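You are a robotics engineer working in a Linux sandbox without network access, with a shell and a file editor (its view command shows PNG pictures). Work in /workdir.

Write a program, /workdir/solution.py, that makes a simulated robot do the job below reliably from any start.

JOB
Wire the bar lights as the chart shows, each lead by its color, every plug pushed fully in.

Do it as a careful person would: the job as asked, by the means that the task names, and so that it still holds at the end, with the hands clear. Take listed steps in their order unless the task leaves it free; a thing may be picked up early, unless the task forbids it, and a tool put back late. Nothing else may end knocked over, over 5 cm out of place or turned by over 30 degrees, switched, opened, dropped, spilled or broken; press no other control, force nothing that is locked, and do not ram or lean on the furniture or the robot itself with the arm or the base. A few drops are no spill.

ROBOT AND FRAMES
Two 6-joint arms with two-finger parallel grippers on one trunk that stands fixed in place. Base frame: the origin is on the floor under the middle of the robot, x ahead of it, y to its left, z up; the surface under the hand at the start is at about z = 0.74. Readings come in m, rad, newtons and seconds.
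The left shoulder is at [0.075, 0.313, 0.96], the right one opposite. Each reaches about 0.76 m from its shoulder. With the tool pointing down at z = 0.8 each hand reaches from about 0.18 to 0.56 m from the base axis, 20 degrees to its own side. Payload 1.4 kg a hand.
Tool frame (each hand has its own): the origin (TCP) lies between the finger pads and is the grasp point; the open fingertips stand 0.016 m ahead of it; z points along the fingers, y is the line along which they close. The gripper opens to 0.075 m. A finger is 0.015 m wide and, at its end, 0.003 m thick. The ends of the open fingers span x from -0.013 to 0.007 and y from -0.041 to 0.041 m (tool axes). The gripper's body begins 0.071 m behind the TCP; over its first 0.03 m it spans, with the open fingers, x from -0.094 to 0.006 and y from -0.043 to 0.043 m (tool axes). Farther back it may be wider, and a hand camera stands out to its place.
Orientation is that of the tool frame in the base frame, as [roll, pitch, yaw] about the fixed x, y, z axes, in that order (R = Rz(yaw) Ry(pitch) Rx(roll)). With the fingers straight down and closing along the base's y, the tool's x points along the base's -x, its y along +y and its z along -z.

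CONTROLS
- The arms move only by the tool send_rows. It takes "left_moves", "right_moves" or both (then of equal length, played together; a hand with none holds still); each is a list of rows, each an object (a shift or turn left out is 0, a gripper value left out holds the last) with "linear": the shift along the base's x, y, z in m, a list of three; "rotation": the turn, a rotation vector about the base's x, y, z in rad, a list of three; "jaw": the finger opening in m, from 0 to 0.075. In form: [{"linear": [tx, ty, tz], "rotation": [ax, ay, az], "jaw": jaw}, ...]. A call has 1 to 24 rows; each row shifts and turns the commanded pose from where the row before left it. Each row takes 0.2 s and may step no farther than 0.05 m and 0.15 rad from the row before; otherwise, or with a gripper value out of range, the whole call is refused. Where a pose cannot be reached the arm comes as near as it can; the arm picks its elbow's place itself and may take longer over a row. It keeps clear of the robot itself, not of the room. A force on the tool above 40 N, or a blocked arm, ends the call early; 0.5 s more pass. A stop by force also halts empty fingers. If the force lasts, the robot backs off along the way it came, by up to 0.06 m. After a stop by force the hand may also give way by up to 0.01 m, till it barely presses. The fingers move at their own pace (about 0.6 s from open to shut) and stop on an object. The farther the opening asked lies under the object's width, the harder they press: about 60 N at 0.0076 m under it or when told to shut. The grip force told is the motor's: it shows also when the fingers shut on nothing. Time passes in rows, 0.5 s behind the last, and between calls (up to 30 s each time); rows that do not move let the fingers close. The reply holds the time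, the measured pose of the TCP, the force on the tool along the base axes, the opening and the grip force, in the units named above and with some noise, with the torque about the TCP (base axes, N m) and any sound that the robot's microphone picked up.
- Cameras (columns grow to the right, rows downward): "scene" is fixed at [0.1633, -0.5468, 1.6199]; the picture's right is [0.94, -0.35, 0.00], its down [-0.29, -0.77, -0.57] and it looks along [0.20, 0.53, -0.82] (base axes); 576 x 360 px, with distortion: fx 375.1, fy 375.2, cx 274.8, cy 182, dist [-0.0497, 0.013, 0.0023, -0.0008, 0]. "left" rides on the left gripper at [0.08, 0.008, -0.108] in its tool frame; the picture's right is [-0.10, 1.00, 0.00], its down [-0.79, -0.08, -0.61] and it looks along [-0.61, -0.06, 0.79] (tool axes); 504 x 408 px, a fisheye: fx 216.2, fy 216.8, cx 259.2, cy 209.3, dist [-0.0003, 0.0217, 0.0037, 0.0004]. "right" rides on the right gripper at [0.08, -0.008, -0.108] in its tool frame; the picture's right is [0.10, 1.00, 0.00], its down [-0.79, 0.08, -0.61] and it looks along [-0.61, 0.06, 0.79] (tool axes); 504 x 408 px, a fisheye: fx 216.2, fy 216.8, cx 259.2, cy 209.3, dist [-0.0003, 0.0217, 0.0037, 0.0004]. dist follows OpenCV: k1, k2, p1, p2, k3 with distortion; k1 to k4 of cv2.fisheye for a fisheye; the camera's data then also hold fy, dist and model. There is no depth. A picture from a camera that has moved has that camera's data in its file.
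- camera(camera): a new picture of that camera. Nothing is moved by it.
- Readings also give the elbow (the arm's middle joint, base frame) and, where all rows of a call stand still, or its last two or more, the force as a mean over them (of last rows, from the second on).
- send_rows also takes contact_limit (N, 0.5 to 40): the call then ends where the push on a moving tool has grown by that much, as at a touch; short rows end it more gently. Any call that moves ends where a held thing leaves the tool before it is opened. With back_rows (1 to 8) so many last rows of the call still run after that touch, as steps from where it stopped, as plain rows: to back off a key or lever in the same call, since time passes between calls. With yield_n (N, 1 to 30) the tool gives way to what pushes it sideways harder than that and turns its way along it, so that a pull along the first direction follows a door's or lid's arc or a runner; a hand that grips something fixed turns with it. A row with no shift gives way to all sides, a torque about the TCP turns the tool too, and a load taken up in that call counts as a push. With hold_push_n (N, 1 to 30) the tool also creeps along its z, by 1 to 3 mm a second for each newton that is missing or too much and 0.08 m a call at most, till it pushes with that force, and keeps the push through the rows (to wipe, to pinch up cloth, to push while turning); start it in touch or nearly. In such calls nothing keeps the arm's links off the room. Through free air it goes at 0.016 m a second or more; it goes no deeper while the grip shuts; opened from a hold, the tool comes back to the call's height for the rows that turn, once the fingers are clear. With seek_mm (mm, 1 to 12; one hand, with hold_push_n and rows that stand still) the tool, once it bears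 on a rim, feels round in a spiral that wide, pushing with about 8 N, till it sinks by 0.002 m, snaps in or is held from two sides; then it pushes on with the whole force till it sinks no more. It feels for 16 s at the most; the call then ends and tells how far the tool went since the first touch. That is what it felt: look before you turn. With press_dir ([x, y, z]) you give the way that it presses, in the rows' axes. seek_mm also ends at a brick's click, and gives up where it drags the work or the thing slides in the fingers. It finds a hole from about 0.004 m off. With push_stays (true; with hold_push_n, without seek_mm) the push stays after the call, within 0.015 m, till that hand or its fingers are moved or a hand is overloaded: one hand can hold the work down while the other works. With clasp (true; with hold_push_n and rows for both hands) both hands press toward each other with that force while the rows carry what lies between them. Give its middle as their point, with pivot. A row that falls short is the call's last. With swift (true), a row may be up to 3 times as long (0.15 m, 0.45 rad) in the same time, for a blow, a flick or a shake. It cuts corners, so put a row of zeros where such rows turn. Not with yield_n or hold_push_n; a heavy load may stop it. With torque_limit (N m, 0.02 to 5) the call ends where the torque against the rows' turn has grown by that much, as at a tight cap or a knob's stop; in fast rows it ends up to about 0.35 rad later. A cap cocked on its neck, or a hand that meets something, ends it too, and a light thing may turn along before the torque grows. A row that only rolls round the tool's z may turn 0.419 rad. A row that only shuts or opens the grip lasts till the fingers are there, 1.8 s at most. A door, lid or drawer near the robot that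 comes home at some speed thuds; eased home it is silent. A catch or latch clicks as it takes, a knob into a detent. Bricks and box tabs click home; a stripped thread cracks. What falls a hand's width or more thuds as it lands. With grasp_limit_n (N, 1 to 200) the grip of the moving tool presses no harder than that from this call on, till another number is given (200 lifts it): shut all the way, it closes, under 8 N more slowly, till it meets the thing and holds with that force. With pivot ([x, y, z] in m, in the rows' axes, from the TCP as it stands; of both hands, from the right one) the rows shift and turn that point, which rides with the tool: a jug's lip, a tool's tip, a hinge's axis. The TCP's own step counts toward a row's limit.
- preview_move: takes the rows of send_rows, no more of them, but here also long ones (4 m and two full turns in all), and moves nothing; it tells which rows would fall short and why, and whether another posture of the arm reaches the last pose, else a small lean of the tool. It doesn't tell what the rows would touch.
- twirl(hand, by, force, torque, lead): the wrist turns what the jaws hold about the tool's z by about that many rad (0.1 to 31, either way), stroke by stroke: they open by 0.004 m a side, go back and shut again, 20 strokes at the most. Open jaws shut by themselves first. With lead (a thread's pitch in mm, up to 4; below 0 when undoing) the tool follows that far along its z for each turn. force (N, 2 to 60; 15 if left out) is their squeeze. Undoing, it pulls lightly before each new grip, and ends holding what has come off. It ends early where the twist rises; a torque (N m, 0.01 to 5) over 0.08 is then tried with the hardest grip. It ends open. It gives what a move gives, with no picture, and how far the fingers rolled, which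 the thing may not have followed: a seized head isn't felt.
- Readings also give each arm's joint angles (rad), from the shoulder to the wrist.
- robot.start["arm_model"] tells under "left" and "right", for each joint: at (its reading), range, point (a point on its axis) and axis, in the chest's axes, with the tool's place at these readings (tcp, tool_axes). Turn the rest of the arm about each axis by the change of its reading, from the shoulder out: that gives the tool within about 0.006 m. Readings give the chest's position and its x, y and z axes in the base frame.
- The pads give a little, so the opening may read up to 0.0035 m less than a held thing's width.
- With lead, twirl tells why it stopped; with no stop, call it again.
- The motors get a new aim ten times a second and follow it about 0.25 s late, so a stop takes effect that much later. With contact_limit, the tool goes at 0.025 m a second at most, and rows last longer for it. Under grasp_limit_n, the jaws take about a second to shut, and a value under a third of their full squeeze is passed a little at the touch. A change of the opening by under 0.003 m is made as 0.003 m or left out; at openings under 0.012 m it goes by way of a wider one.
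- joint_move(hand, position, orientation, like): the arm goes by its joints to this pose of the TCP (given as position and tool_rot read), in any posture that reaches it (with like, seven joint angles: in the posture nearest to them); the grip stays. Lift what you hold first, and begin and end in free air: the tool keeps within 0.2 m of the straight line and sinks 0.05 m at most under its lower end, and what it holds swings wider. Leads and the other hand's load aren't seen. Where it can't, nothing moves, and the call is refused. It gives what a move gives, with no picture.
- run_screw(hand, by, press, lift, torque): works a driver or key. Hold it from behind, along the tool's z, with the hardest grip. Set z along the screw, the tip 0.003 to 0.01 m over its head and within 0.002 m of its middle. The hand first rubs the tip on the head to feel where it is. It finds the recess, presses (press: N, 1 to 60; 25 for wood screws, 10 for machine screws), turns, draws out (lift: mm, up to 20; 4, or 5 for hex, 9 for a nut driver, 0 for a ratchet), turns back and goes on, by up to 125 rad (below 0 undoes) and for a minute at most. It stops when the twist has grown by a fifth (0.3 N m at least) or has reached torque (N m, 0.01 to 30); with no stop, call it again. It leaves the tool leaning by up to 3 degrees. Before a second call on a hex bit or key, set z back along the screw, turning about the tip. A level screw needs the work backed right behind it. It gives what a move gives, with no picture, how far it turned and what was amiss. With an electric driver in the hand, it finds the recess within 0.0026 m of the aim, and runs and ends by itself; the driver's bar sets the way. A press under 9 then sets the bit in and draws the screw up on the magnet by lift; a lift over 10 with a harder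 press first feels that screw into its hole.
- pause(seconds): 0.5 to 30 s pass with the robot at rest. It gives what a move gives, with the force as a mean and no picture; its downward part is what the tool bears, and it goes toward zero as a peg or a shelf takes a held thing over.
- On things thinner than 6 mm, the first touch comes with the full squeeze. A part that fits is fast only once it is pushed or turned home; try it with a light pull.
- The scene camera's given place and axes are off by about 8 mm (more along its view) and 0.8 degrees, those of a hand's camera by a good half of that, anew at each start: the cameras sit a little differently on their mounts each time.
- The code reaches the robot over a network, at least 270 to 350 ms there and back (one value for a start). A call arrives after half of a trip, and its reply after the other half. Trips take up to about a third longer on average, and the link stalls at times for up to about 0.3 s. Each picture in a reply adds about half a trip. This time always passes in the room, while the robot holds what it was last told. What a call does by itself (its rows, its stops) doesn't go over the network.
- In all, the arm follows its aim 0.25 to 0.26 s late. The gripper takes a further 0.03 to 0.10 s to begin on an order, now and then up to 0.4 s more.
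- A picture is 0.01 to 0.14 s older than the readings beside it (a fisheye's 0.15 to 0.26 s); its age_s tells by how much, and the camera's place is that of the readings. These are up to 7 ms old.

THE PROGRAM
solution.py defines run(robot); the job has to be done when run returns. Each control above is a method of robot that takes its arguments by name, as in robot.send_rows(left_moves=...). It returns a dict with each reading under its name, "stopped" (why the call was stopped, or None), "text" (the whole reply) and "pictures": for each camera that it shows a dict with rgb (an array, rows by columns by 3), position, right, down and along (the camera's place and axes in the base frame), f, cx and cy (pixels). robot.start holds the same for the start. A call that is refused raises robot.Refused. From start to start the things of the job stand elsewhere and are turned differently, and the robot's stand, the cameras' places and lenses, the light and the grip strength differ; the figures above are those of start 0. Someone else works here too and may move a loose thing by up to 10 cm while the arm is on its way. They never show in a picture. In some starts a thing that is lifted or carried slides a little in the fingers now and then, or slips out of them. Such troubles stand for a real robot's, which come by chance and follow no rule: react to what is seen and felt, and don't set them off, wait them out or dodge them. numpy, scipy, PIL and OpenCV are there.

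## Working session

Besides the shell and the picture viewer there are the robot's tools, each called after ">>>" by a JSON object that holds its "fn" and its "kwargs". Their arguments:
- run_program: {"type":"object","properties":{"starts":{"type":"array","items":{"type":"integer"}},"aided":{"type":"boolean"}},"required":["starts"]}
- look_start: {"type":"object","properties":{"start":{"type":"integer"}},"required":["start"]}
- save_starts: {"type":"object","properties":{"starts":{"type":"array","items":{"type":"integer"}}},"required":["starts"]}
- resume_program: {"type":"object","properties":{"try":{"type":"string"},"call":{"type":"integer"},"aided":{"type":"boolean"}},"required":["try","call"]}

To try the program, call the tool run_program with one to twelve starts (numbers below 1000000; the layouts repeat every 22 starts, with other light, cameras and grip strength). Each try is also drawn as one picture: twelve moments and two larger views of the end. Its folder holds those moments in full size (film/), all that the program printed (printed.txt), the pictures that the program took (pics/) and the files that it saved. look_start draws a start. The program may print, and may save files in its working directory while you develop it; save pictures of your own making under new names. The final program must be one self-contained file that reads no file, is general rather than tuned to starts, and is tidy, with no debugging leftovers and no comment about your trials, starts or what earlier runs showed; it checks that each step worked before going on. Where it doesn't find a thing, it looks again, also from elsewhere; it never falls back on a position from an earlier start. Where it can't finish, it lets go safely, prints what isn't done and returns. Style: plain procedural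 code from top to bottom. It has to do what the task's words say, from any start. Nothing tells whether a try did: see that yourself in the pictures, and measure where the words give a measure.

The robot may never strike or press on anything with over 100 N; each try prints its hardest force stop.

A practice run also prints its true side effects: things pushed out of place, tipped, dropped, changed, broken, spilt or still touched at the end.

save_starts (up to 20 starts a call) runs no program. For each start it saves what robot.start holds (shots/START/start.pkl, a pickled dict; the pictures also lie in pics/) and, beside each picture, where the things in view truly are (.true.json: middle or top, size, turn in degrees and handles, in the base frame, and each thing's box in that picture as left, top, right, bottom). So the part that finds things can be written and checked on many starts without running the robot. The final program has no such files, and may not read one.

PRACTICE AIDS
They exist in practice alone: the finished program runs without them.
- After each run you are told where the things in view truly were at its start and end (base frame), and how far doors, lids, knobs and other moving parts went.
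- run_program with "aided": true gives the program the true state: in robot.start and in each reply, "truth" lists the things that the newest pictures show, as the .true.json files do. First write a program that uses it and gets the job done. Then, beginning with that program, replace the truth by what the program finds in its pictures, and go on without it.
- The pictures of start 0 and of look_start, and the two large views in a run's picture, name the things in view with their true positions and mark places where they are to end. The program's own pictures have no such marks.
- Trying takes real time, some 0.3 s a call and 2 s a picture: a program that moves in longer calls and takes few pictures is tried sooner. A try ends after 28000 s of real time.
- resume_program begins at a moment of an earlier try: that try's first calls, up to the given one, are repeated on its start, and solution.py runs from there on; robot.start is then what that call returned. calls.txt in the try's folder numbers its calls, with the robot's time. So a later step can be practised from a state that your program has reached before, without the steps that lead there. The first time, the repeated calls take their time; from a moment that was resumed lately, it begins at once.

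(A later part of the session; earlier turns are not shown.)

```bash
cd /workdir; python3 -c "
import cv2,numpy as np,json,pickle
im=cv2.imread('shots/9/pics/000_scene.png')[160:330,170:450]
cv2.imwrite('v/a.png',cv2.resize(im,None,fx=6,fy=6,interpolation=cv2.INTER_CUBIC))
names=set()
for i in range(40):
    T={}
    for c in ['scene','left','right']:
        for t in json.load(open(f'shots/{i}/pics/000_{c}.true.json'))['things']:
            names.add(t['name'])
            if 'plug' in t['name']: T[(t['name'][:3],tuple(t['centre']))]=1
    d=pickle.load(open(f'shots/{i}/start.pkl','rb'))
    print(i,d['pictures']['scene']['position'],d['left_position'],d['right_position'])
    print('   ',' '.join(f'{k[0]}({k[1][0]:.3f},{k[1][1]:.3f},{k[1][2]:.3f})' for k in sorted(T)))
print(names)
ims=[cv2.imread(f'shots/{i}/pics/000_scene.png') for i in range(18,40)]
cv2.imwrite('v/b.png',np.vstack([np.hstack(ims[i*3:i*3+3]) for i in range(3)]))
cv2.imwrite('v/c.png',np.vstack([np.hstack(ims[9+i*3:9+i*3+3]) for i in range(4)]))
"
```

```text
0 [ 0.1633 -0.5468  1.6199] [0.236, 0.4968, 0.9803] [0.287, -0.4263, 0.9785]
    bla(0.343,0.001,0.746) bla(0.345,0.384,0.746) blu(0.618,-0.103,0.746) blu(0.619,0.280,0.746) gre(0.572,0.383,0.746) gre(0.592,0.002,0.746) red(0.544,-0.069,0.746) red(0.581,0.308,0.746) yel(0.400,0.296,0.746) yel(0.421,-0.087,0.746)
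1 [0.0521 0.491  1.6659] [0.2653, 0.4561, 0.9758] [0.2974, -0.1522, 1.0284]
    bla(0.354,-0.046,0.746) bla(0.469,0.320,0.746) blu(0.619,-0.192,0.746) blu(0.620,0.191,0.746) gre(0.550,-0.199,0.746) gre(0.550,0.184,0.746) red(0.566,-0.319,0.746) red(0.566,0.064,0.746) yel(0.319,0.166,0.746) yel(0.383,-0.211,0.746)
2 [ 0.2047 -0.6067  1.6562] [0.3046, 0.1403, 1.0208] [0.2731, -0.4505, 1.0184]
    bla(0.357,0.285,0.746) bla(0.394,-0.097,0.746) blu(0.679,-0.162,0.746) blu(0.679,0.222,0.746) gre(0.638,-0.083,0.746) gre(0.664,0.299,0.746) red(0.603,-0.232,0.746) yel(0.407,-0.200,0.746) yel(0.486,0.175,0.746)
3 [ 0.0754 -0.4506  1.6701] [0.2659, 0.4583, 0.9776] [0.2602, -0.4701, 0.9784]
    bla(0.337,-0.073,0.746) bla(0.410,0.304,0.746) blu(0.548,-0.124,0.746) blu(0.612,0.239,0.746) gre(0.552,0.186,0.746) gre(0.589,-0.196,0.746) red(0.544,0.124,0.746) yel(0.379,0.211,0.747) yel(0.431,-0.169,0.746)
4 [0.2522 0.7404 1.1451] [0.3064, 0.1195, 0.9798] [0.2606, -0.4702, 0.9773]
    bla(0.296,0.212,0.746) bla(0.401,-0.157,0.746) blu(0.569,-0.213,0.746) blu(0.627,0.163,0.746) gre(0.552,-0.164,0.746) gre(0.595,0.216,0.746) red(0.546,0.081,0.746) red(0.642,-0.290,0.746) yel(0.338,0.132,0.746) yel(0.396,-0.248,0.746)
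5 [0.0633 0.273  2.1542] [0.2685, 0.459, 1.0016] [0.2979, -0.1501, 1.0217]
    bla(0.313,-0.087,0.746) bla(0.389,0.289,0.746) blu(0.536,0.143,0.746) blu(0.616,-0.231,0.746) gre(0.593,-0.110,0.746) gre(0.636,0.270,0.746) red(0.559,0.081,0.746) red(0.653,-0.292,0.746) yel(0.318,-0.260,0.746) yel(0.443,0.103,0.746)
6 [-0.2405 -0.7512  2.2718] [0.2349, 0.4927, 0.977] [0.2866, -0.4265, 0.9764]
    bla(0.360,0.415,0.746) bla(0.447,0.044,0.746) blu(0.621,-0.068,0.746) blu(0.622,0.316,0.746) gre(0.554,-0.026,0.746) red(0.569,-0.171,0.746) red(0.574,0.213,0.746) yel(0.395,-0.137,0.746) yel(0.453,0.239,0.746)
7 [0.1681 0.0143 1.8319] [0.2675, 0.4576, 0.9772] [0.2582, -0.4702, 0.9779]
    bla(0.326,0.132,0.746) bla(0.356,-0.250,0.746) blu(0.544,-0.178,0.746) blu(0.556,0.205,0.746) gre(0.593,0.201,0.746) gre(0.595,-0.183,0.746) red(0.536,0.157,0.746) red(0.574,-0.225,0.746) yel(0.383,0.243,0.746) yel(0.453,-0.134,0.746)
8 [0.0682 0.8542 1.7291] [0.3128, 0.1215, 0.9793] [0.2575, -0.4689, 0.9769]
    bla(0.344,-0.156,0.746) bla(0.352,0.228,0.746) blu(0.552,-0.164,0.746) blu(0.579,0.216,0.746) gre(0.548,0.311,0.746) gre(0.608,-0.068,0.746) red(0.550,0.085,0.746) red(0.628,-0.291,0.746) yel(0.394,0.101,0.746) yel(0.453,-0.278,0.746)
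9 [-0.0441 -0.7539  1.1971] [0.2505, 0.4778, 0.9765] [0.2711, -0.4463, 0.9768]
    bla(0.360,0.316,0.746) bla(0.452,-0.057,0.746) blu(0.622,-0.042,0.746) blu(0.638,0.341,0.746) gre(0.598,0.285,0.746) red(0.570,0.159,0.747) red(0.606,-0.223,0.746) yel(0.433,-0.219,0.746) yel(0.442,0.165,0.746)
10 [ 0.227  -0.6311  1.6309] [0.2932, 0.4165, 0.9769] [0.2236, -0.5052, 0.9778]
    bla(0.425,0.128,0.746) bla(0.446,-0.255,0.746) blu(0.591,-0.323,0.746) blu(0.618,0.059,0.746) gre(0.546,0.065,0.746) gre(0.557,-0.314,0.746) red(0.540,-0.008,0.746) red(0.544,-0.389,0.746) yel(0.348,0.091,0.746) yel(0.365,-0.292,0.746)
11 [ 0.2127 -0.628   1.5893] [0.2516, 0.4776, 0.9784] [0.2711, -0.4501, 1.0107]
    bla(0.410,-0.065,0.746) bla(0.449,0.317,0.746) blu(0.650,0.323,0.746) gre(0.646,-0.137,0.746) gre(0.648,0.246,0.746) red(0.616,-0.279,0.746) red(0.617,0.104,0.746) yel(0.462,-0.157,0.746) yel(0.476,0.226,0.746)
12 [ 0.2162 -0.6137  1.6106] [0.2666, 0.4557, 1.0107] [0.2585, -0.4697, 0.9774]
    bla(0.311,0.165,0.746) bla(0.374,-0.213,0.746) blu(0.572,0.167,0.746) blu(0.607,-0.214,0.746) gre(0.535,-0.230,0.746) red(0.537,-0.295,0.746) red(0.544,0.086,0.748) yel(0.421,0.214,0.746) yel(0.453,-0.168,0.746)
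13 [ 0.0885 -0.2704  2.0799] [0.3384, 0.2093, 0.9797] [0.2691, -0.4486, 0.9763]
    bla(0.390,0.296,0.746) bla(0.408,-0.086,0.746) blu(0.660,-0.170,0.746) blu(0.677,0.213,0.746) gre(0.586,-0.190,0.746) gre(0.597,0.194,0.746) red(0.600,-0.286,0.746) red(0.620,0.097,0.746) yel(0.333,0.205,0.746) yel(0.472,-0.149,0.746)
14 [0.101  0.9173 1.7018] [0.2938, 0.1562, 0.9791] [0.3118, -0.1242, 0.9794]
    bla(0.357,-0.119,0.746) bla(0.441,0.253,0.746) blu(0.611,0.219,0.746) blu(0.639,-0.163,0.746) gre(0.637,-0.083,0.750) gre(0.696,0.296,0.746) red(0.649,0.156,0.746) red(0.657,-0.225,0.746) yel(0.389,0.255,0.746) yel(0.458,-0.120,0.746)
15 [0.0895 0.5444 1.6053] [0.2641, 0.4575, 0.9767] [0.3361, -0.2023, 0.981]
    bla(0.376,-0.241,0.746) bla(0.389,0.137,0.746) blu(0.633,0.186,0.746) blu(0.647,-0.197,0.746) gre(0.655,-0.131,0.746) gre(0.704,0.250,0.746) red(0.615,-0.302,0.746) red(0.620,0.081,0.746) yel(0.356,-0.100,0.746) yel(0.491,0.256,0.746)
16 [ 0.1767 -0.2769  1.7337] [0.305, 0.1428, 0.9792] [0.2598, -0.4708, 0.9761]
    bla(0.355,-0.210,0.746) bla(0.445,0.163,0.746) blu(0.536,-0.244,0.746) blu(0.594,0.128,0.746) gre(0.545,0.180,0.746) gre(0.592,-0.198,0.746) red(0.546,-0.279,0.746) red(0.590,0.092,0.746) yel(0.408,-0.294,0.746) yel(0.439,0.088,0.746)
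17 [ 0.1764 -0.6034  1.6069] [0.2669, 0.4593, 1.0037] [0.2576, -0.4686, 0.9772]
    bla(0.355,-0.174,0.746) bla(0.368,0.209,0.746) blu(0.622,0.184,0.746) blu(0.626,-0.200,0.746) gre(0.540,-0.161,0.746) gre(0.551,0.222,0.746) red(0.544,-0.273,0.746) red(0.587,0.108,0.746) yel(0.311,0.144,0.746) yel(0.424,-0.222,0.746)
18 [ 0.0713 -0.9407  1.6172] [0.2654, 0.4557, 0.9784] [0.3154, -0.1166, 0.9798]
    bla(0.395,0.306,0.746) bla(0.449,-0.073,0.746) blu(0.583,-0.301,0.746) blu(0.588,0.083,0.746) gre(0.563,-0.162,0.746) red(0.548,-0.229,0.746) yel(0.412,0.054,0.746) yel(0.446,-0.328,0.746)
19 [0.1943 0.0269 1.8353] [0.2669, 0.4582, 0.9787] [0.2581, -0.4696, 0.9765]
    bla(0.319,0.201,0.746) bla(0.347,-0.181,0.746) blu(0.577,0.124,0.746) blu(0.619,-0.257,0.746) gre(0.541,-0.121,0.746) gre(0.570,0.260,0.746) red(0.539,0.154,0.746) red(0.545,-0.214,0.746) yel(0.389,-0.165,0.746) yel(0.412,0.218,0.746)
20 [0.0801 0.4759 1.6643] [0.2663, 0.4559, 0.9784] [0.3073, -0.1344, 1.0]
    bla(0.367,-0.058,0.746) bla(0.419,0.321,0.746) blu(0.541,0.079,0.746) blu(0.608,-0.285,0.746) gre(0.598,-0.096,0.746) gre(0.644,0.285,0.746) red(0.559,-0.235,0.746) red(0.569,0.146,0.746) yel(0.423,0.066,0.746) yel(0.454,-0.317,0.746)
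21 [-0.0082 -0.6788  1.4302] [0.2921, 0.4151, 0.979] [0.2805, -0.1809, 1.0036]
    bla(0.357,-0.192,0.746) bla(0.366,0.191,0.746) blu(0.539,-0.191,0.746) blu(0.639,0.179,0.746) gre(0.573,0.089,0.746) gre(0.578,-0.294,0.746) red(0.545,-0.409,0.746) yel(0.346,-0.347,0.746) yel(0.417,0.030,0.746)
22 [-0.0337 -0.38    1.6532] [0.2342, 0.498, 0.9812] [0.285, -0.4275, 0.9784]
    bla(0.343,0.001,0.746) bla(0.345,0.384,0.746) blu(0.618,-0.103,0.746) blu(0.619,0.280,0.746) gre(0.572,0.383,0.746) gre(0.592,0.002,0.746) red(0.544,-0.069,0.746) red(0.581,0.308,0.746) yel(0.400,0.296,0.746) yel(0.421,-0.087,0.746)
23 [-0.1029 -0.8852  1.616 ] [0.2661, 0.457, 0.9776] [0.3144, -0.1206, 0.9791]
    bla(0.354,-0.046,0.746) bla(0.469,0.320,0.746) blu(0.619,-0.192,0.746) gre(0.550,-0.199,0.746) red(0.566,-0.319,0.746) red(0.566,0.064,0.746) yel(0.319,0.166,0.746) yel(0.383,-0.211,0.746)
24 [ 0.3008 -0.5183  1.5296] [0.2526, 0.4745, 0.9774] [0.3108, -0.1187, 0.98]
    bla(0.357,0.285,0.746) bla(0.394,-0.097,0.746) blu(0.679,-0.162,0.746) blu(0.679,0.222,0.746) gre(0.638,-0.083,0.746) gre(0.664,0.299,0.746) red(0.585,0.151,0.746) red(0.603,-0.232,0.746) yel(0.407,-0.200,0.746) yel(0.486,0.175,0.746)
25 [ 0.1739 -0.5221  1.6658] [0.2685, 0.4607, 0.9774] [0.2572, -0.4683, 1.0256]
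    bla(0.337,-0.073,0.746) bla(0.410,0.304,0.746) blu(0.548,-0.124,0.746) blu(0.612,0.239,0.746) gre(0.552,0.186,0.746) gre(0.589,-0.196,0.746) red(0.539,-0.259,0.746) red(0.544,0.124,0.746) yel(0.379,0.211,0.747) yel(0.431,-0.169,0.746)
26 [ 0.1206 -0.5681  1.6497] [0.2953, 0.1519, 0.9792] [0.2579, -0.4676, 0.9779]
    bla(0.296,0.212,0.746) bla(0.401,-0.157,0.746) blu(0.569,-0.213,0.746) blu(0.627,0.163,0.746) gre(0.552,-0.164,0.746) gre(0.595,0.216,0.746) red(0.546,0.081,0.746) red(0.642,-0.290,0.746) yel(0.338,0.132,0.746) yel(0.396,-0.248,0.746)
27 [ 0.0723 -0.8409  1.8307] [0.2653, 0.4553, 0.976] [0.2571, -0.4658, 0.9782]
    bla(0.313,-0.087,0.746) bla(0.389,0.289,0.746) blu(0.616,-0.231,0.746) gre(0.593,-0.110,0.746) gre(0.636,0.270,0.746) red(0.559,0.081,0.746) red(0.653,-0.292,0.746) yel(0.318,-0.260,0.746) yel(0.443,0.103,0.746)
28 [-0.4305  1.2524  1.7564] [0.2353, 0.4953, 0.9765] [0.2843, -0.4253, 0.9769]
    bla(0.360,0.415,0.746) bla(0.447,0.044,0.746) blu(0.621,-0.068,0.746) blu(0.622,0.316,0.746) gre(0.557,0.358,0.746) red(0.574,0.213,0.746) yel(0.395,-0.137,0.746) yel(0.453,0.239,0.746)
29 [ 0.1555 -0.2631  1.793 ] [0.2683, 0.4582, 0.9773] [0.2574, -0.4691, 0.9783]
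    bla(0.326,0.132,0.746) bla(0.356,-0.250,0.746) blu(0.544,-0.178,0.746) blu(0.556,0.205,0.746) gre(0.593,0.201,0.746) gre(0.595,-0.183,0.746) red(0.536,0.157,0.746) red(0.574,-0.225,0.746) yel(0.383,0.243,0.746) yel(0.453,-0.134,0.746)
30 [0.244  0.6871 1.4686] [0.3088, 0.1258, 0.9798] [0.2936, -0.1607, 1.0058]
    bla(0.344,-0.156,0.746) bla(0.352,0.228,0.746) blu(0.552,-0.164,0.746) blu(0.579,0.216,0.746) gre(0.548,0.311,0.746) gre(0.608,-0.068,0.746) red(0.550,0.085,0.746) red(0.628,-0.291,0.746) yel(0.394,0.101,0.746) yel(0.453,-0.278,0.746)
31 [ 0.1643 -0.5837  1.5977] [0.2506, 0.4778, 1.0066] [0.271, -0.4473, 0.9767]
    bla(0.360,0.316,0.746) bla(0.452,-0.057,0.746) blu(0.622,-0.042,0.746) blu(0.638,0.341,0.746) gre(0.543,-0.094,0.746) gre(0.598,0.285,0.746) red(0.570,0.159,0.747) red(0.606,-0.223,0.746) yel(0.433,-0.219,0.746) yel(0.442,0.165,0.746)
32 [ 0.2241 -0.3487  1.7825] [0.2912, 0.4153, 0.9773] [0.2232, -0.5043, 0.9778]
    bla(0.425,0.128,0.746) bla(0.446,-0.255,0.746) blu(0.591,-0.323,0.746) blu(0.618,0.059,0.746) gre(0.546,0.065,0.746) gre(0.557,-0.314,0.746) red(0.540,-0.008,0.746) red(0.544,-0.389,0.746) yel(0.348,0.091,0.746) yel(0.365,-0.292,0.746)
33 [0.259  0.7497 1.5342] [0.2522, 0.478, 0.9786] [0.3134, -0.1107, 0.9801]
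    bla(0.410,-0.065,0.746) bla(0.449,0.317,0.746) blu(0.588,-0.055,0.746) blu(0.650,0.323,0.746) gre(0.646,-0.137,0.746) gre(0.648,0.246,0.746) red(0.616,-0.279,0.746) red(0.617,0.104,0.746) yel(0.462,-0.157,0.746) yel(0.476,0.226,0.746)
34 [ 0.2    -0.2073  1.7541] [0.3019, 0.1391, 0.9799] [0.258, -0.4696, 0.9774]
    bla(0.311,0.165,0.746) bla(0.374,-0.213,0.746) blu(0.572,0.167,0.746) blu(0.607,-0.214,0.746) gre(0.534,0.154,0.746) gre(0.535,-0.230,0.746) red(0.537,-0.295,0.746) red(0.544,0.086,0.748) yel(0.421,0.214,0.746) yel(0.453,-0.168,0.746)
35 [0.2963 0.6838 1.3492] [0.3095, 0.1266, 0.9797] [0.2696, -0.4488, 0.9761]
    bla(0.390,0.296,0.746) bla(0.408,-0.086,0.746) blu(0.660,-0.170,0.746) blu(0.677,0.213,0.746) gre(0.597,0.194,0.746) red(0.600,-0.286,0.746) red(0.620,0.097,0.746) yel(0.333,0.205,0.746) yel(0.472,-0.149,0.746)
36 [ 0.1326 -0.5442  1.6867] [0.285, 0.1731, 1.0309] [0.2722, -0.4514, 1.0191]
    bla(0.357,-0.119,0.746) bla(0.441,0.253,0.746) blu(0.611,0.219,0.746) blu(0.639,-0.163,0.746) gre(0.637,-0.083,0.750) gre(0.696,0.296,0.746) red(0.649,0.156,0.746) red(0.657,-0.225,0.746) yel(0.389,0.255,0.746) yel(0.458,-0.120,0.746)
37 [ 0.2734 -0.5691  1.5469] [0.2655, 0.4574, 1.0056] [0.2865, -0.1677, 1.0223]
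    bla(0.376,-0.241,0.746) bla(0.389,0.137,0.746) blu(0.633,0.186,0.746) blu(0.647,-0.197,0.746) gre(0.655,-0.131,0.746) gre(0.704,0.250,0.746) red(0.615,-0.302,0.746) red(0.620,0.081,0.746) yel(0.356,-0.100,0.746) yel(0.491,0.256,0.746)
38 [0.197  0.5257 1.6629] [0.2678, 0.4569, 0.9775] [0.2577, -0.4689, 0.9769]
    bla(0.355,-0.210,0.746) bla(0.445,0.163,0.746) blu(0.536,-0.244,0.746) blu(0.594,0.128,0.746) gre(0.545,0.180,0.746) gre(0.592,-0.198,0.746) red(0.546,-0.279,0.746) red(0.590,0.092,0.746) yel(0.408,-0.294,0.746) yel(0.439,0.088,0.746)
39 [ 0.1652 -0.8965  1.0847] [0.2661, 0.4572, 0.9778] [0.2579, -0.4678, 1.0104]
    bla(0.355,-0.174,0.746) bla(0.368,0.209,0.746) blu(0.622,0.184,0.746) blu(0.626,-0.200,0.746) red(0.544,-0.273,0.746) red(0.587,0.108,0.746) yel(0.311,0.144,0.746) yel(0.424,-0.222,0.746)
{'red lead', 'black plug', 'green plug', 'blue plug', 'neutral bar', 'red plug', 'green lead', 'black lead', 'brown mailer left front ear', 'brown mailer left inner wall', 'yellow lead', 'blue lead', 'main breaker', 'thumb nut', 'blue breaker', 'red breaker', 'brown mailer left wall top', 'yellow plug'}
```

View /workdir/v/a.png

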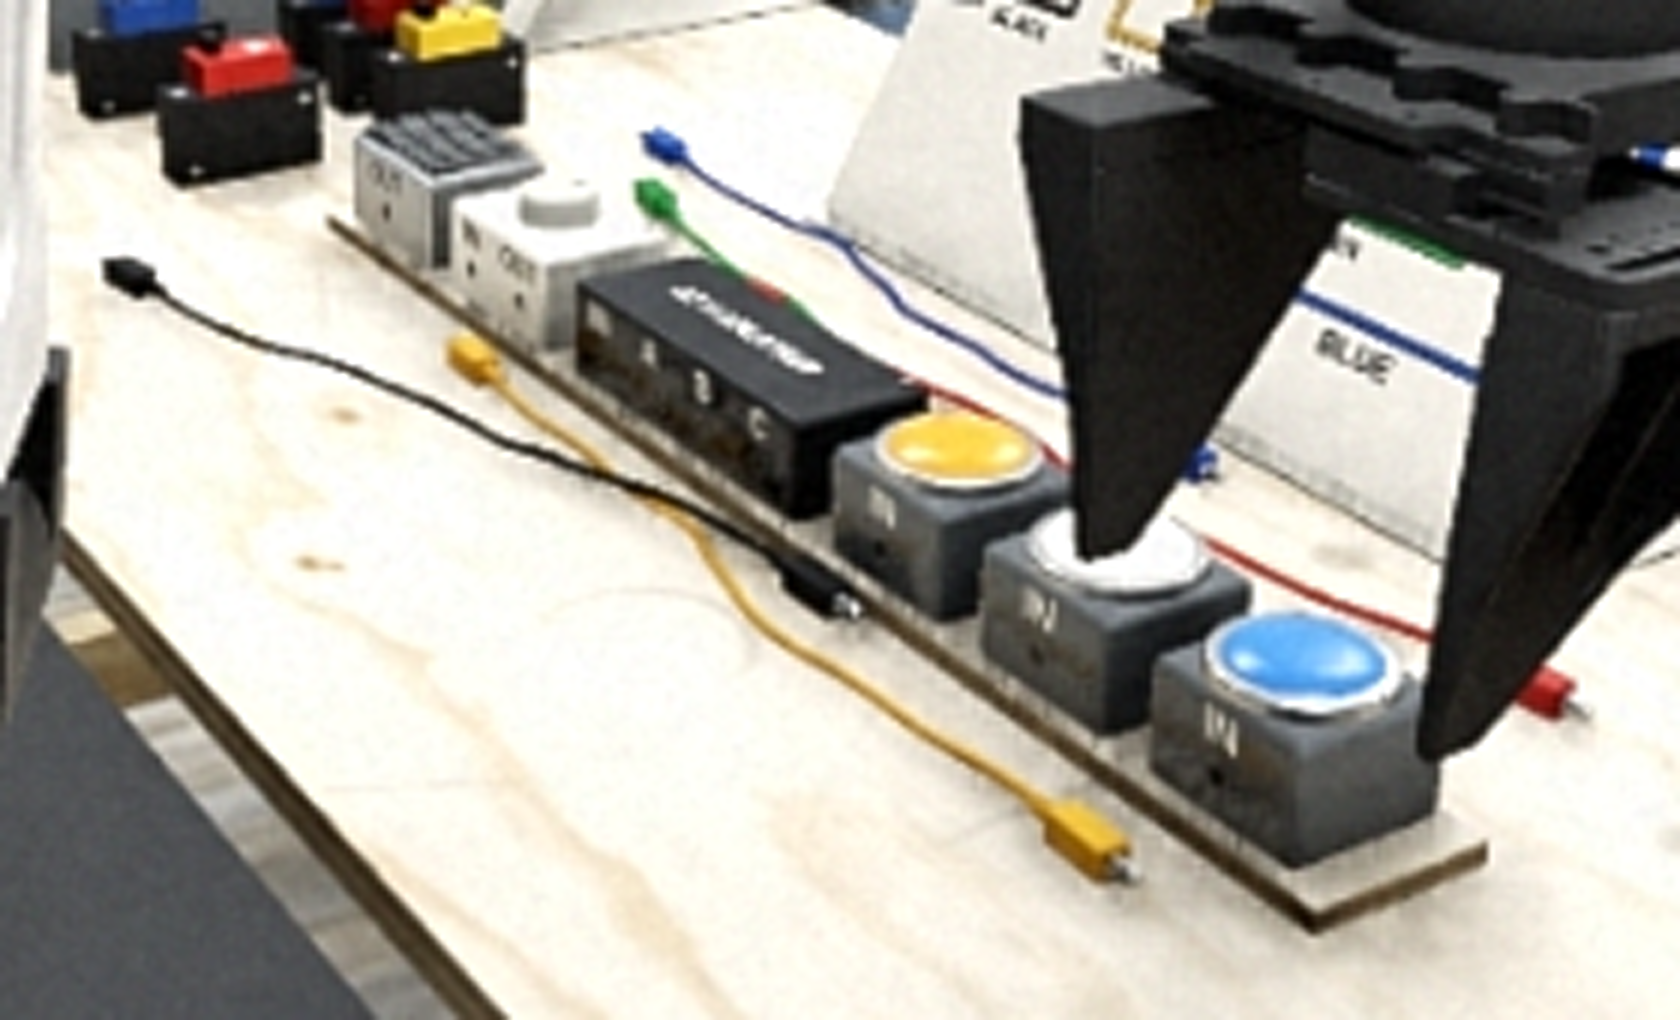

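View /workdir/v/b.png

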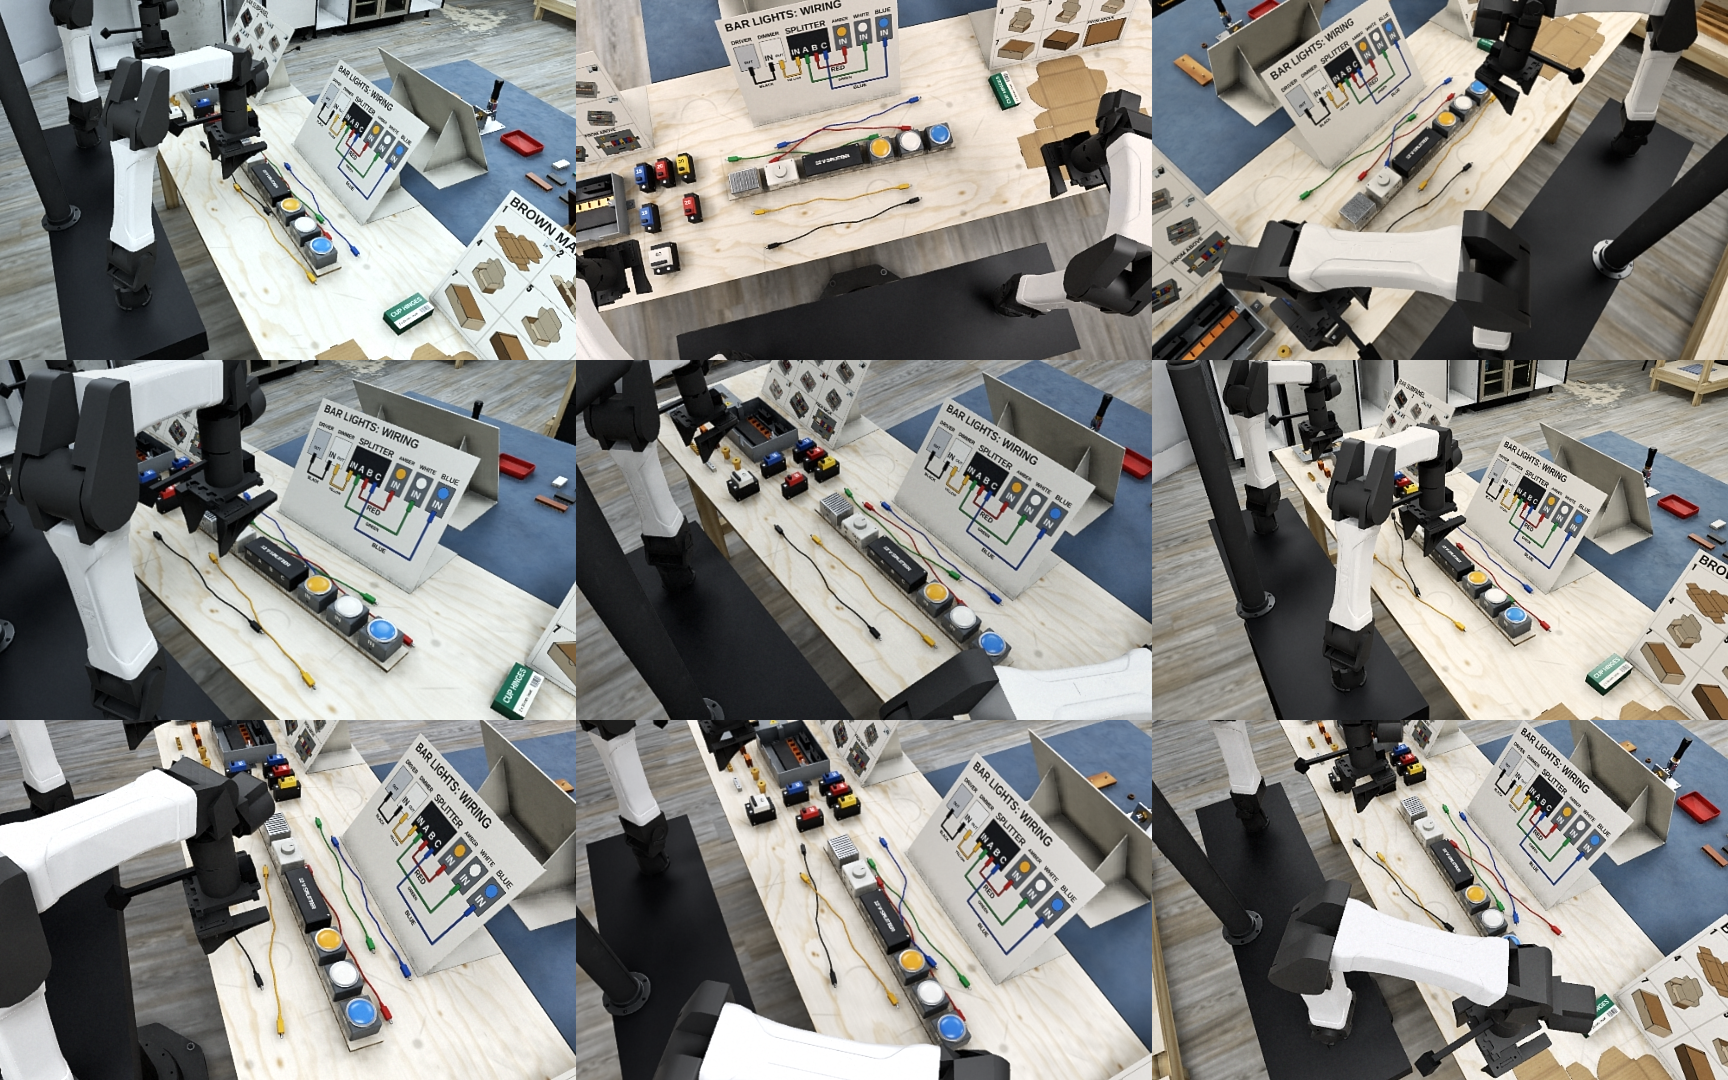

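```bash
cd /workdir; cat > solution.py <<'EOF'
import numpy as np, pickle, time
from scipy.spatial.transform import Rotation as Rot

LOG=[]
def pose(r,h):
    return np.array(r[h+'_position']), Rot.from_euler('xyz',r[h+'_tool_rot']).as_matrix()
def tool(yaw=0,pitch=0,roll=0):
    R0=np.diag([-1.,1,-1])
    return Rot.from_euler('xyz',[roll,-pitch,yaw],degrees=True).as_matrix()@R0
def run(robot):
    r=robot.start
    cmd={h:pose(r,h) for h in ('left','right')}
    def go(h,p,R,jaw=None):
        p=np.array(p,float)
        p0,R0=cmd[h]
        d=p-p0; w=Rot.from_matrix(R@R0.T).as_rotvec()
        n=int(max(np.linalg.norm(d)/0.03,np.linalg.norm(w)/0.12))+1
        row={'linear':list(d/n),'rotation':list(w/n)}
        if jaw is not None: row['jaw']=jaw
        r=robot.send_rows(**{h+'_moves':[row]*n})
        cmd[h]=(p,R)
        q,Q=pose(r,h)
        print(h,'t',r['time'],'cmd',p,'err',np.round((q-p)*1000,1),np.round(np.degrees(Rot.from_matrix(Q@R.T).as_rotvec()),2),r[h+'_contact_force'],r['stopped'],list(r.get('pictures',{})))
        LOG.append(r)
        return r
    def snap(h):
        r=robot.camera(camera=h)
        print('  snap',r.get('time'),list(r.keys()) if len(LOG)<3 else '',list(r['pictures']))
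        LOG.append(r)
    r=go('left',[0.36,0.25,0.95],tool()); print(r['text'])
    snap('left'); print(LOG[-1]['text'])
    go('left',[0.40,0.25,0.86],tool()); snap('left')
    go('left',[0.42,0.25,0.80],tool()); snap('left')
    go('left',[0.42,0.15,0.80],tool()); snap('left')
    go('left',[0.42,0.05,0.80],tool()); snap('left')
    go('left',[0.42,0.05,0.80],tool(0,20)); snap('left')
    go('left',[0.42,0.15,0.80],tool(0,20)); snap('left')
    go('left',[0.42,0.25,0.80],tool(0,20),0.012); snap('left')
    go('left',[0.42,0.25,0.85],tool(0,20),0.0); snap('left')
    go('right',[0.36,-0.15,0.95],tool()); snap('right')
    go('right',[0.42,-0.1,0.80],tool()); snap('right')
    go('right',[0.42,0.0,0.80],tool(0,20)); snap('right')
    go('right',[0.42,0.05,0.85],tool(80,20)); snap('right')
    go('right',[0.42,0.1,0.85],tool(80,35)); snap('right')
    snap('scene')
    pickle.dump(LOG,open('log.pkl','wb'))
EOF
```

```text
(no output)
```

>>> {"fn": "run_program", "kwargs": {"starts": [0], "aided": true}}

```text
start 0: the program ran to its end; ended at 35 s after 29 calls; force stops 0; side effects: none; picture: runs/004_start0/film.png
truly, at the start (base frame, m): black lead middle [0.344, 0.192, 0.743]; black plug middle [0.345, 0.384, 0.746], turned -31.0 degrees; black plug middle [0.343, 0.001, 0.746], turned -9.0 degrees; yellow lead middle [0.41, 0.105, 0.743]; yellow plug middle [0.4, 0.296, 0.746], turned -36.0 degrees; yellow plug middle [0.421, -0.087, 0.746], turned -55.0 degrees; green lead middle [0.568, 0.192, 0.744]; green plug middle [0.572, 0.383, 0.746], turned -104.0 degrees; green plug middle [0.592, 0.002, 0.746], turned -80.0 degrees; red lead middle [0.577, 0.119, 0.743]; red plug middle [0.581, 0.308, 0.746], turned -172.0 degrees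; red plug middle [0.544, -0.069, 0.746], turned 7.0 degrees; blue lead middle [0.618, 0.089, 0.743]; blue plug middle [0.619, 0.28, 0.746], turned 13.0 degrees; blue plug middle [0.618, -0.103, 0.746], turned 11.0 degrees; brown mailer left front ear middle [0.327, -0.493, 0.741], turned to -0.0 degrees (shut 90.0, open 0.0)
truly, at the end (base frame, m): black lead middle [0.344, 0.192, 0.743]; black plug middle [0.345, 0.384, 0.746], turned -31.0 degrees; black plug middle [0.343, 0.001, 0.746], turned -9.0 degrees; yellow lead middle [0.41, 0.105, 0.743]; yellow plug middle [0.4, 0.296, 0.746], turned -36.0 degrees; yellow plug middle [0.421, -0.087, 0.746], turned -55.0 degrees; green lead middle [0.568, 0.192, 0.744]; green plug middle [0.592, 0.002, 0.746], turned -80.0 degrees; red lead middle [0.577, 0.119, 0.743]; red plug middle [0.581, 0.308, 0.746], turned -172.0 degrees; red plug middle [0.544, -0.069, 0.746], turned 7.0 degrees; blue lead middle [0.618, 0.089, 0.743]; blue plug middle [0.619, 0.28, 0.746], turned 13.0 degrees; blue plug middle [0.618, -0.103, 0.746], turned 11.0 degrees; red breaker middle [0.46, 0.48, 0.774], turned -90.0 degrees; yellow breaker middle [0.57, 0.48, 0.774], turned -90.0 degrees
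truly, parts that move: brown mailer left front ear turns from 90 (shut) to 0 (open) degrees: -0 at the start, -0 to -0 on the way, -0 at the end
0.32] [-4.8, 1.3, -1.8] None []
time: 2.7
left_position: [0.3537, 0.2505, 0.9509]
left_tool_rot: [-3.133, -0.016, 3.136]
left_contact_force: [-4.8, 1.3, -1.8]
left_moment: [-0.02, -0.01, -0.05]
left_grip_width: 0.0751
left_gripper_force: 0.1
left_joint angles: [0.141, 0.281, 0.0, 1.62, 1.253, 1.56, 0.136]
left_elbow: [0.1519, 0.2871, 1.2139]
right_position: [0.287, -0.4263, 0.9785]
right_tool_rot: [3.131, -0.009, 3.138]
right_contact_force: [0.9, -0.4, 0.9]
right_moment: [0.02, -0.01, -0.02]
right_grip_width: 0.0751
right_gripper_force: 0.0
right_joint angles: [-0.44, 0.113, 0.0, 1.714, 1.326, 1.566, -0.436]
right_elbow: [0.105, -0.3211, 1.2218]
left joints allow a turn about the tool's z of: [2.269, -1.92]
chest position: [0.0, -0.0, 0.96]
chest axes: [[1.0, 0.0, 0.0], [0.0, 1.0, 0.0], [0.0, 0.0, 1.0]]
  snap None ['stopped', 'text', 'taken', 'truth', 'pictures'] ['left']
taken
left t 4.9 cmd [0.4  0.25 0.86] err [ 1.2 -3.5  7.7] [-0.72 -0.63  0.02] [-1.3, 0.3, 1.5] None []
  snap None  ['left']
left t 6.9 cmd [0.42 0.25 0.8 ] err [-0.9 -2.9  5.1] [-0.61 -0.11  0.03] [-1.4, -0.3, 2.0] None []
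  snap None  ['left']
left t 9.1 cmd [0.42 0.15 0.8 ] err [-0.4 -1.   2.8] [-0.9  -0.51 -0.44] [-4.6, 1.3, 0.3] None []
  snap None  ['left']
left t 11.3 cmd [0.42 0.05 0.8 ] err [-0.5 -2.   3.7] [-1.12 -0.11 -0.44] [-6.8, 4.0, -0.3] None []
  snap None  ['left']
left t 13.2 cmd [0.42 0.05 0.8 ] err [-0.6 -0.9 -3.9] [ 0.09  1.09 -0.18] [2.8, -2.4, -0.5] None []
  snap None  ['left']
left t 15.4 cmd [0.42 0.15 0.8 ] err [-1.3  0.6 -4.3] [1.06 0.69 0.29] [3.0, -1.9, -0.7] None []
  snap None  ['left']
left t 17.6 cmd [0.42 0.25 0.8 ] err [-1.6  1.8 -3.7] [0.57 1.09 0.58] [3.6, -0.7, -0.4] None []
  snap None  ['left']
left t 19.4 cmd [0.42 0.25 0.85] err [-1.7  2.2 -7.1] [0.46 0.41 0.54] [-2.2, -0.6, -1.4] None []
  snap None  ['left']
right t 22.8 cmd [ 0.36 -0.15  0.95] err [-0.1 -1.7  0.2] [ 0.61 -0.28  0.32] [-6.0, -3.1, -2.4] None []
  snap None  ['right']
right t 25.4 cmd [ 0.42 -0.1   0.8 ] err [-3.6 -3.   2.9] [0.2  0.52 0.32] [-5.2, -2.5, 1.0] None []
  snap None  ['right']
right t 27.6 cmd [0.42 0.   0.8 ] err [-3.3 -3.6 -6.9] [-0.85  1.37  0.43] [-1.4, -0.9, -1.0] None []
  snap None  ['right']
right t 31.6 cmd [0.42 0.05 0.85] err [ 2.8 -1.7  4. ] [ 0.26 -0.79 -0.77] [1.2, 0.8, 0.2] None []
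  snap None  ['right']
right t 33.7 cmd [0.42 0.1  0.85] err [ 0.7 -4.6 -9. ] [-1.39  0.32 -0.16] [5.1, 3.4, -0.2] None []
  snap None  ['right']
  snap None  ['scene']
```

```bash
cd /workdir; ls -R runs | tail -100
```

```text
runs:
002_start1
004_start0

runs/002_start1:
pics

runs/002_start1/pics:
000_left.json
000_left.png
000_right.json
000_right.png
000_scene.json
000_scene.png

runs/004_start0:
calls.txt
film
film.png
log.pkl
pics
printed.txt
solution.py

runs/004_start0/film:
00_0s.png
01_5s.png
02_5s.png
03_11s.png
04_18s.png
05_23s.png
06_23s.png
07_28s.png
08_34s.png
09_35s.png
10_35s.png
11_35s.png

runs/004_start0/pics:
000_left.json
000_left.png
000_right.json
000_right.png
000_scene.json
000_scene.png
002_left.json
002_left.png
004_left.json
004_left.png
007_left.json
007_left.png
009_left.json
009_left.png
012_left.json
012_left.png
014_left.json
014_left.png
016_left.json
016_left.png
019_left.json
019_left.png
021_left.json
021_left.png
024_right.json
024_right.png
026_right.json
026_right.png
028_right.json
028_right.png
031_right.json
031_right.png
034_right.json
034_right.png
035_scene.json
035_scene.png
```

```bash
cd /workdir; cat runs/004_start0/printed.txt | head -5; cat runs/004_start0/calls.txt | head; cat > mont.py <<'EOF'
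import sys,cv2,numpy as np
def mont(files,cols=3,scale=1.0,out='v/a.png',crop=None):
    ims=[]
    for f in files:
        im=cv2.imread(f) if isinstance(f,str) else f
        if crop: im=im[crop[1]:crop[3],crop[0]:crop[2]]
        if scale!=1: im=cv2.resize(im,None,fx=scale,fy=scale,interpolation=cv2.INTER_CUBIC)
        im=im.copy()
        if isinstance(f,str): cv2.putText(im,f.split('/')[-1][:-4],(3,14),0,0.5,(255,0,255),1)
        ims.append(im)
    H=max(i.shape[0] for i in ims);W=max(i.shape[1] for i in ims)
    ims=[cv2.copyMakeBorder(i,0,H-i.shape[0],0,W-i.shape[1],0) for i in ims]
    while len(ims)%cols: ims.append(np.zeros_like(ims[0]))
    cv2.imwrite(out,np.vstack([np.hstack(ims[i:i+cols]) for i in range(0,len(ims),cols)]))
if __name__=='__main__':
    mont(sys.argv[3:],int(sys.argv[1]),float(sys.argv[2]))
EOF
python3 mont.py 4 1 runs/004_start0/pics/0{02,04,07,09,12,14,16,19,21}_left.png runs/004_start0/pics/0{26,31,34}_right.png
```

```text
left t 2.7 cmd [0.36 0.25 0.95] err [-6.3  0.5  0.9] [-0.49  0.92 -0.32] [-4.8, 1.3, -1.8] None []
time: 2.7
left_position: [0.3537, 0.2505, 0.9509]
left_tool_rot: [-3.133, -0.016, 3.136]
left_contact_force: [-4.8, 1.3, -1.8]
1 2.7 s send_rows
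2 3.1 s camera
3 4.9 s send_rows
4 5.3 s camera
5 6.9 s send_rows
6 7.3 s camera
7 9.1 s send_rows
8 9.4 s camera
9 11.3 s send_rows
10 11.6 s camera
```

View /workdir/v/a.png

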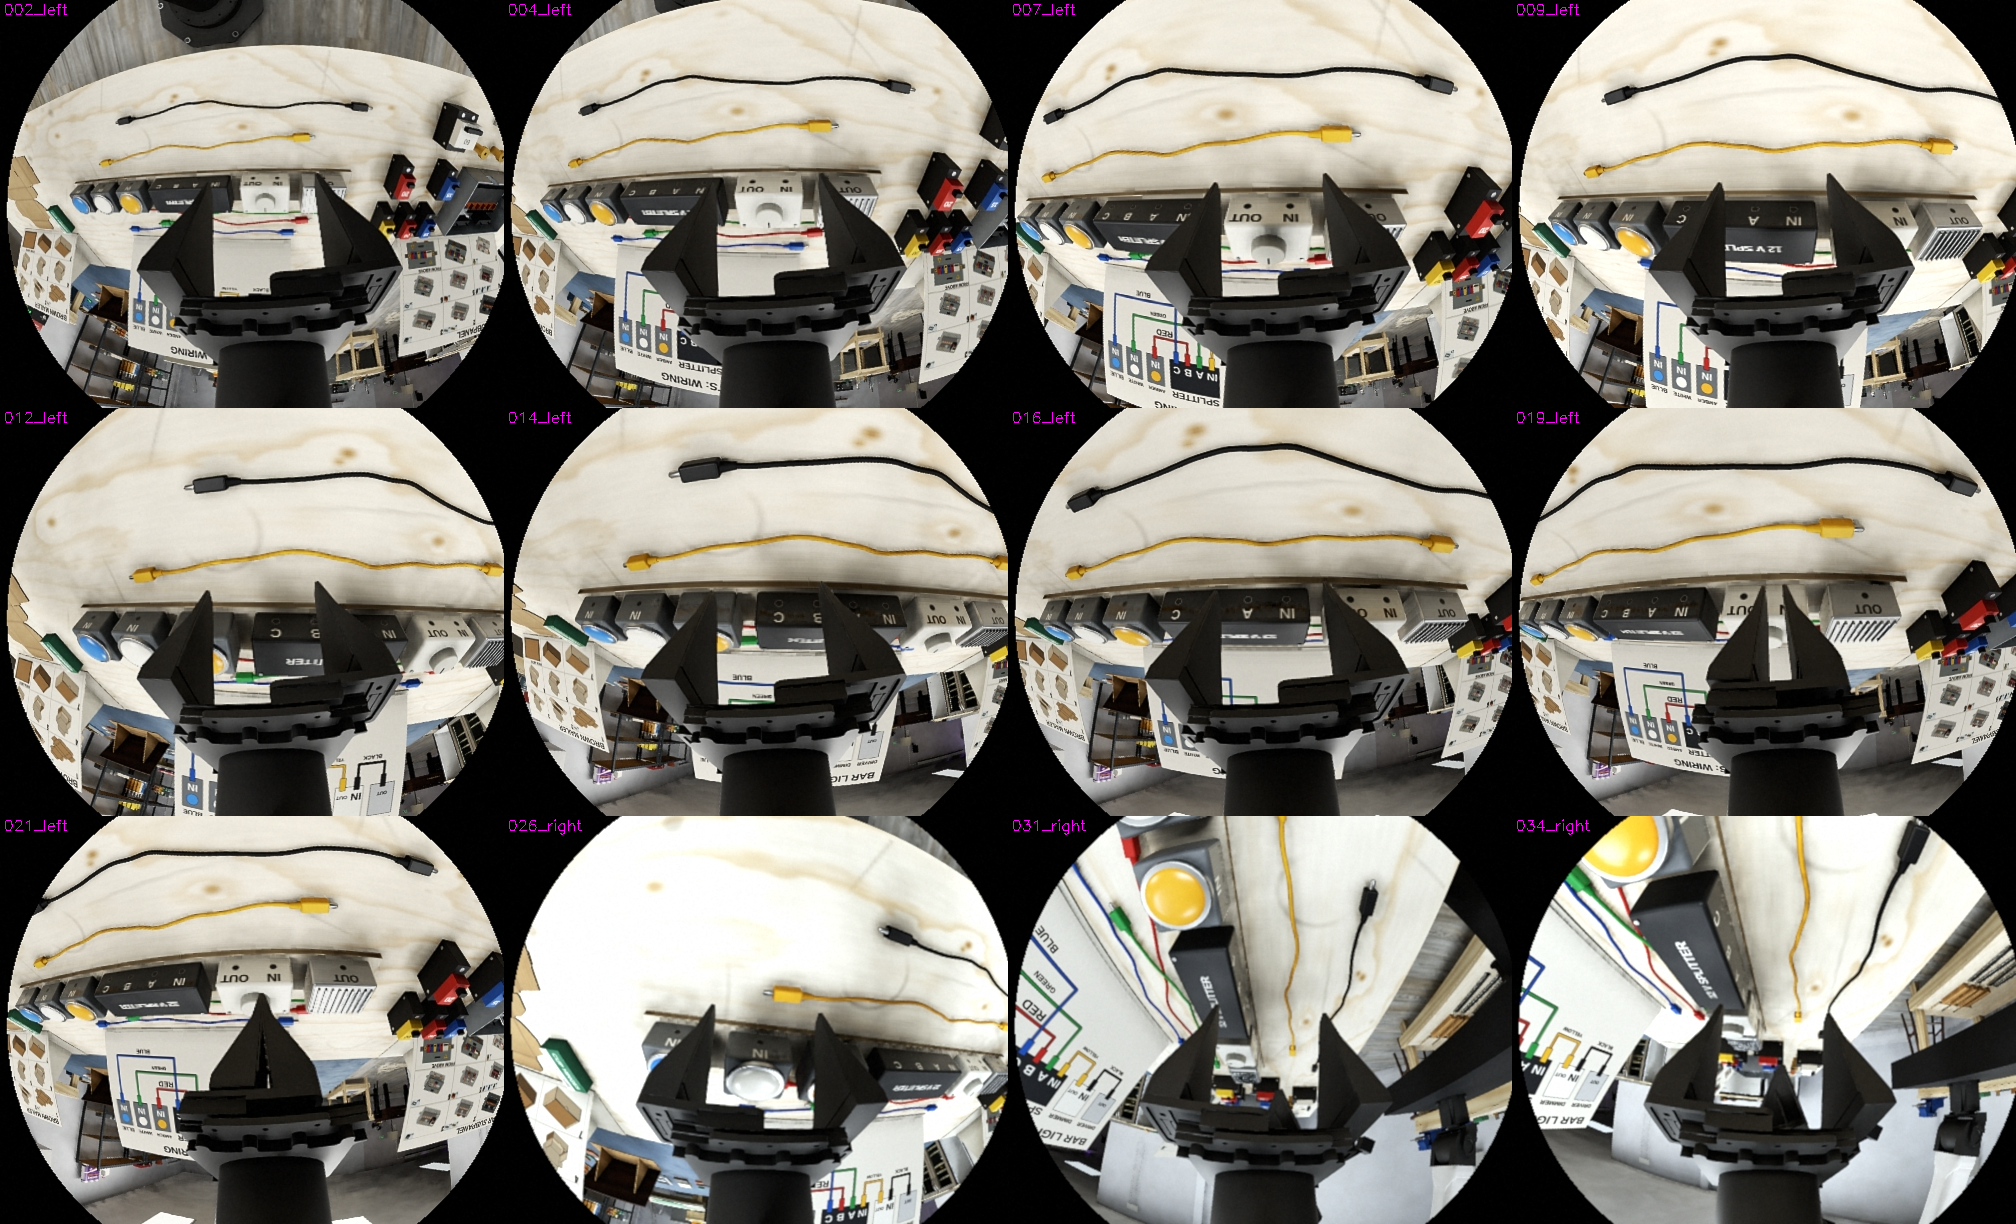

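```bash
cd /workdir; python3 -c "
from mont import *
P='runs/004_start0/pics/'
ims=[cv2.imread(P+f)[100:260,60:480][::-1,::-1] for f in ['021_left.png','014_left.png','028_right.png']]
ims=[np.uint8(255*(i/255.)**0.6) for i in ims]
mont(ims,1,3.5)
"
```

```text
(no output)
```

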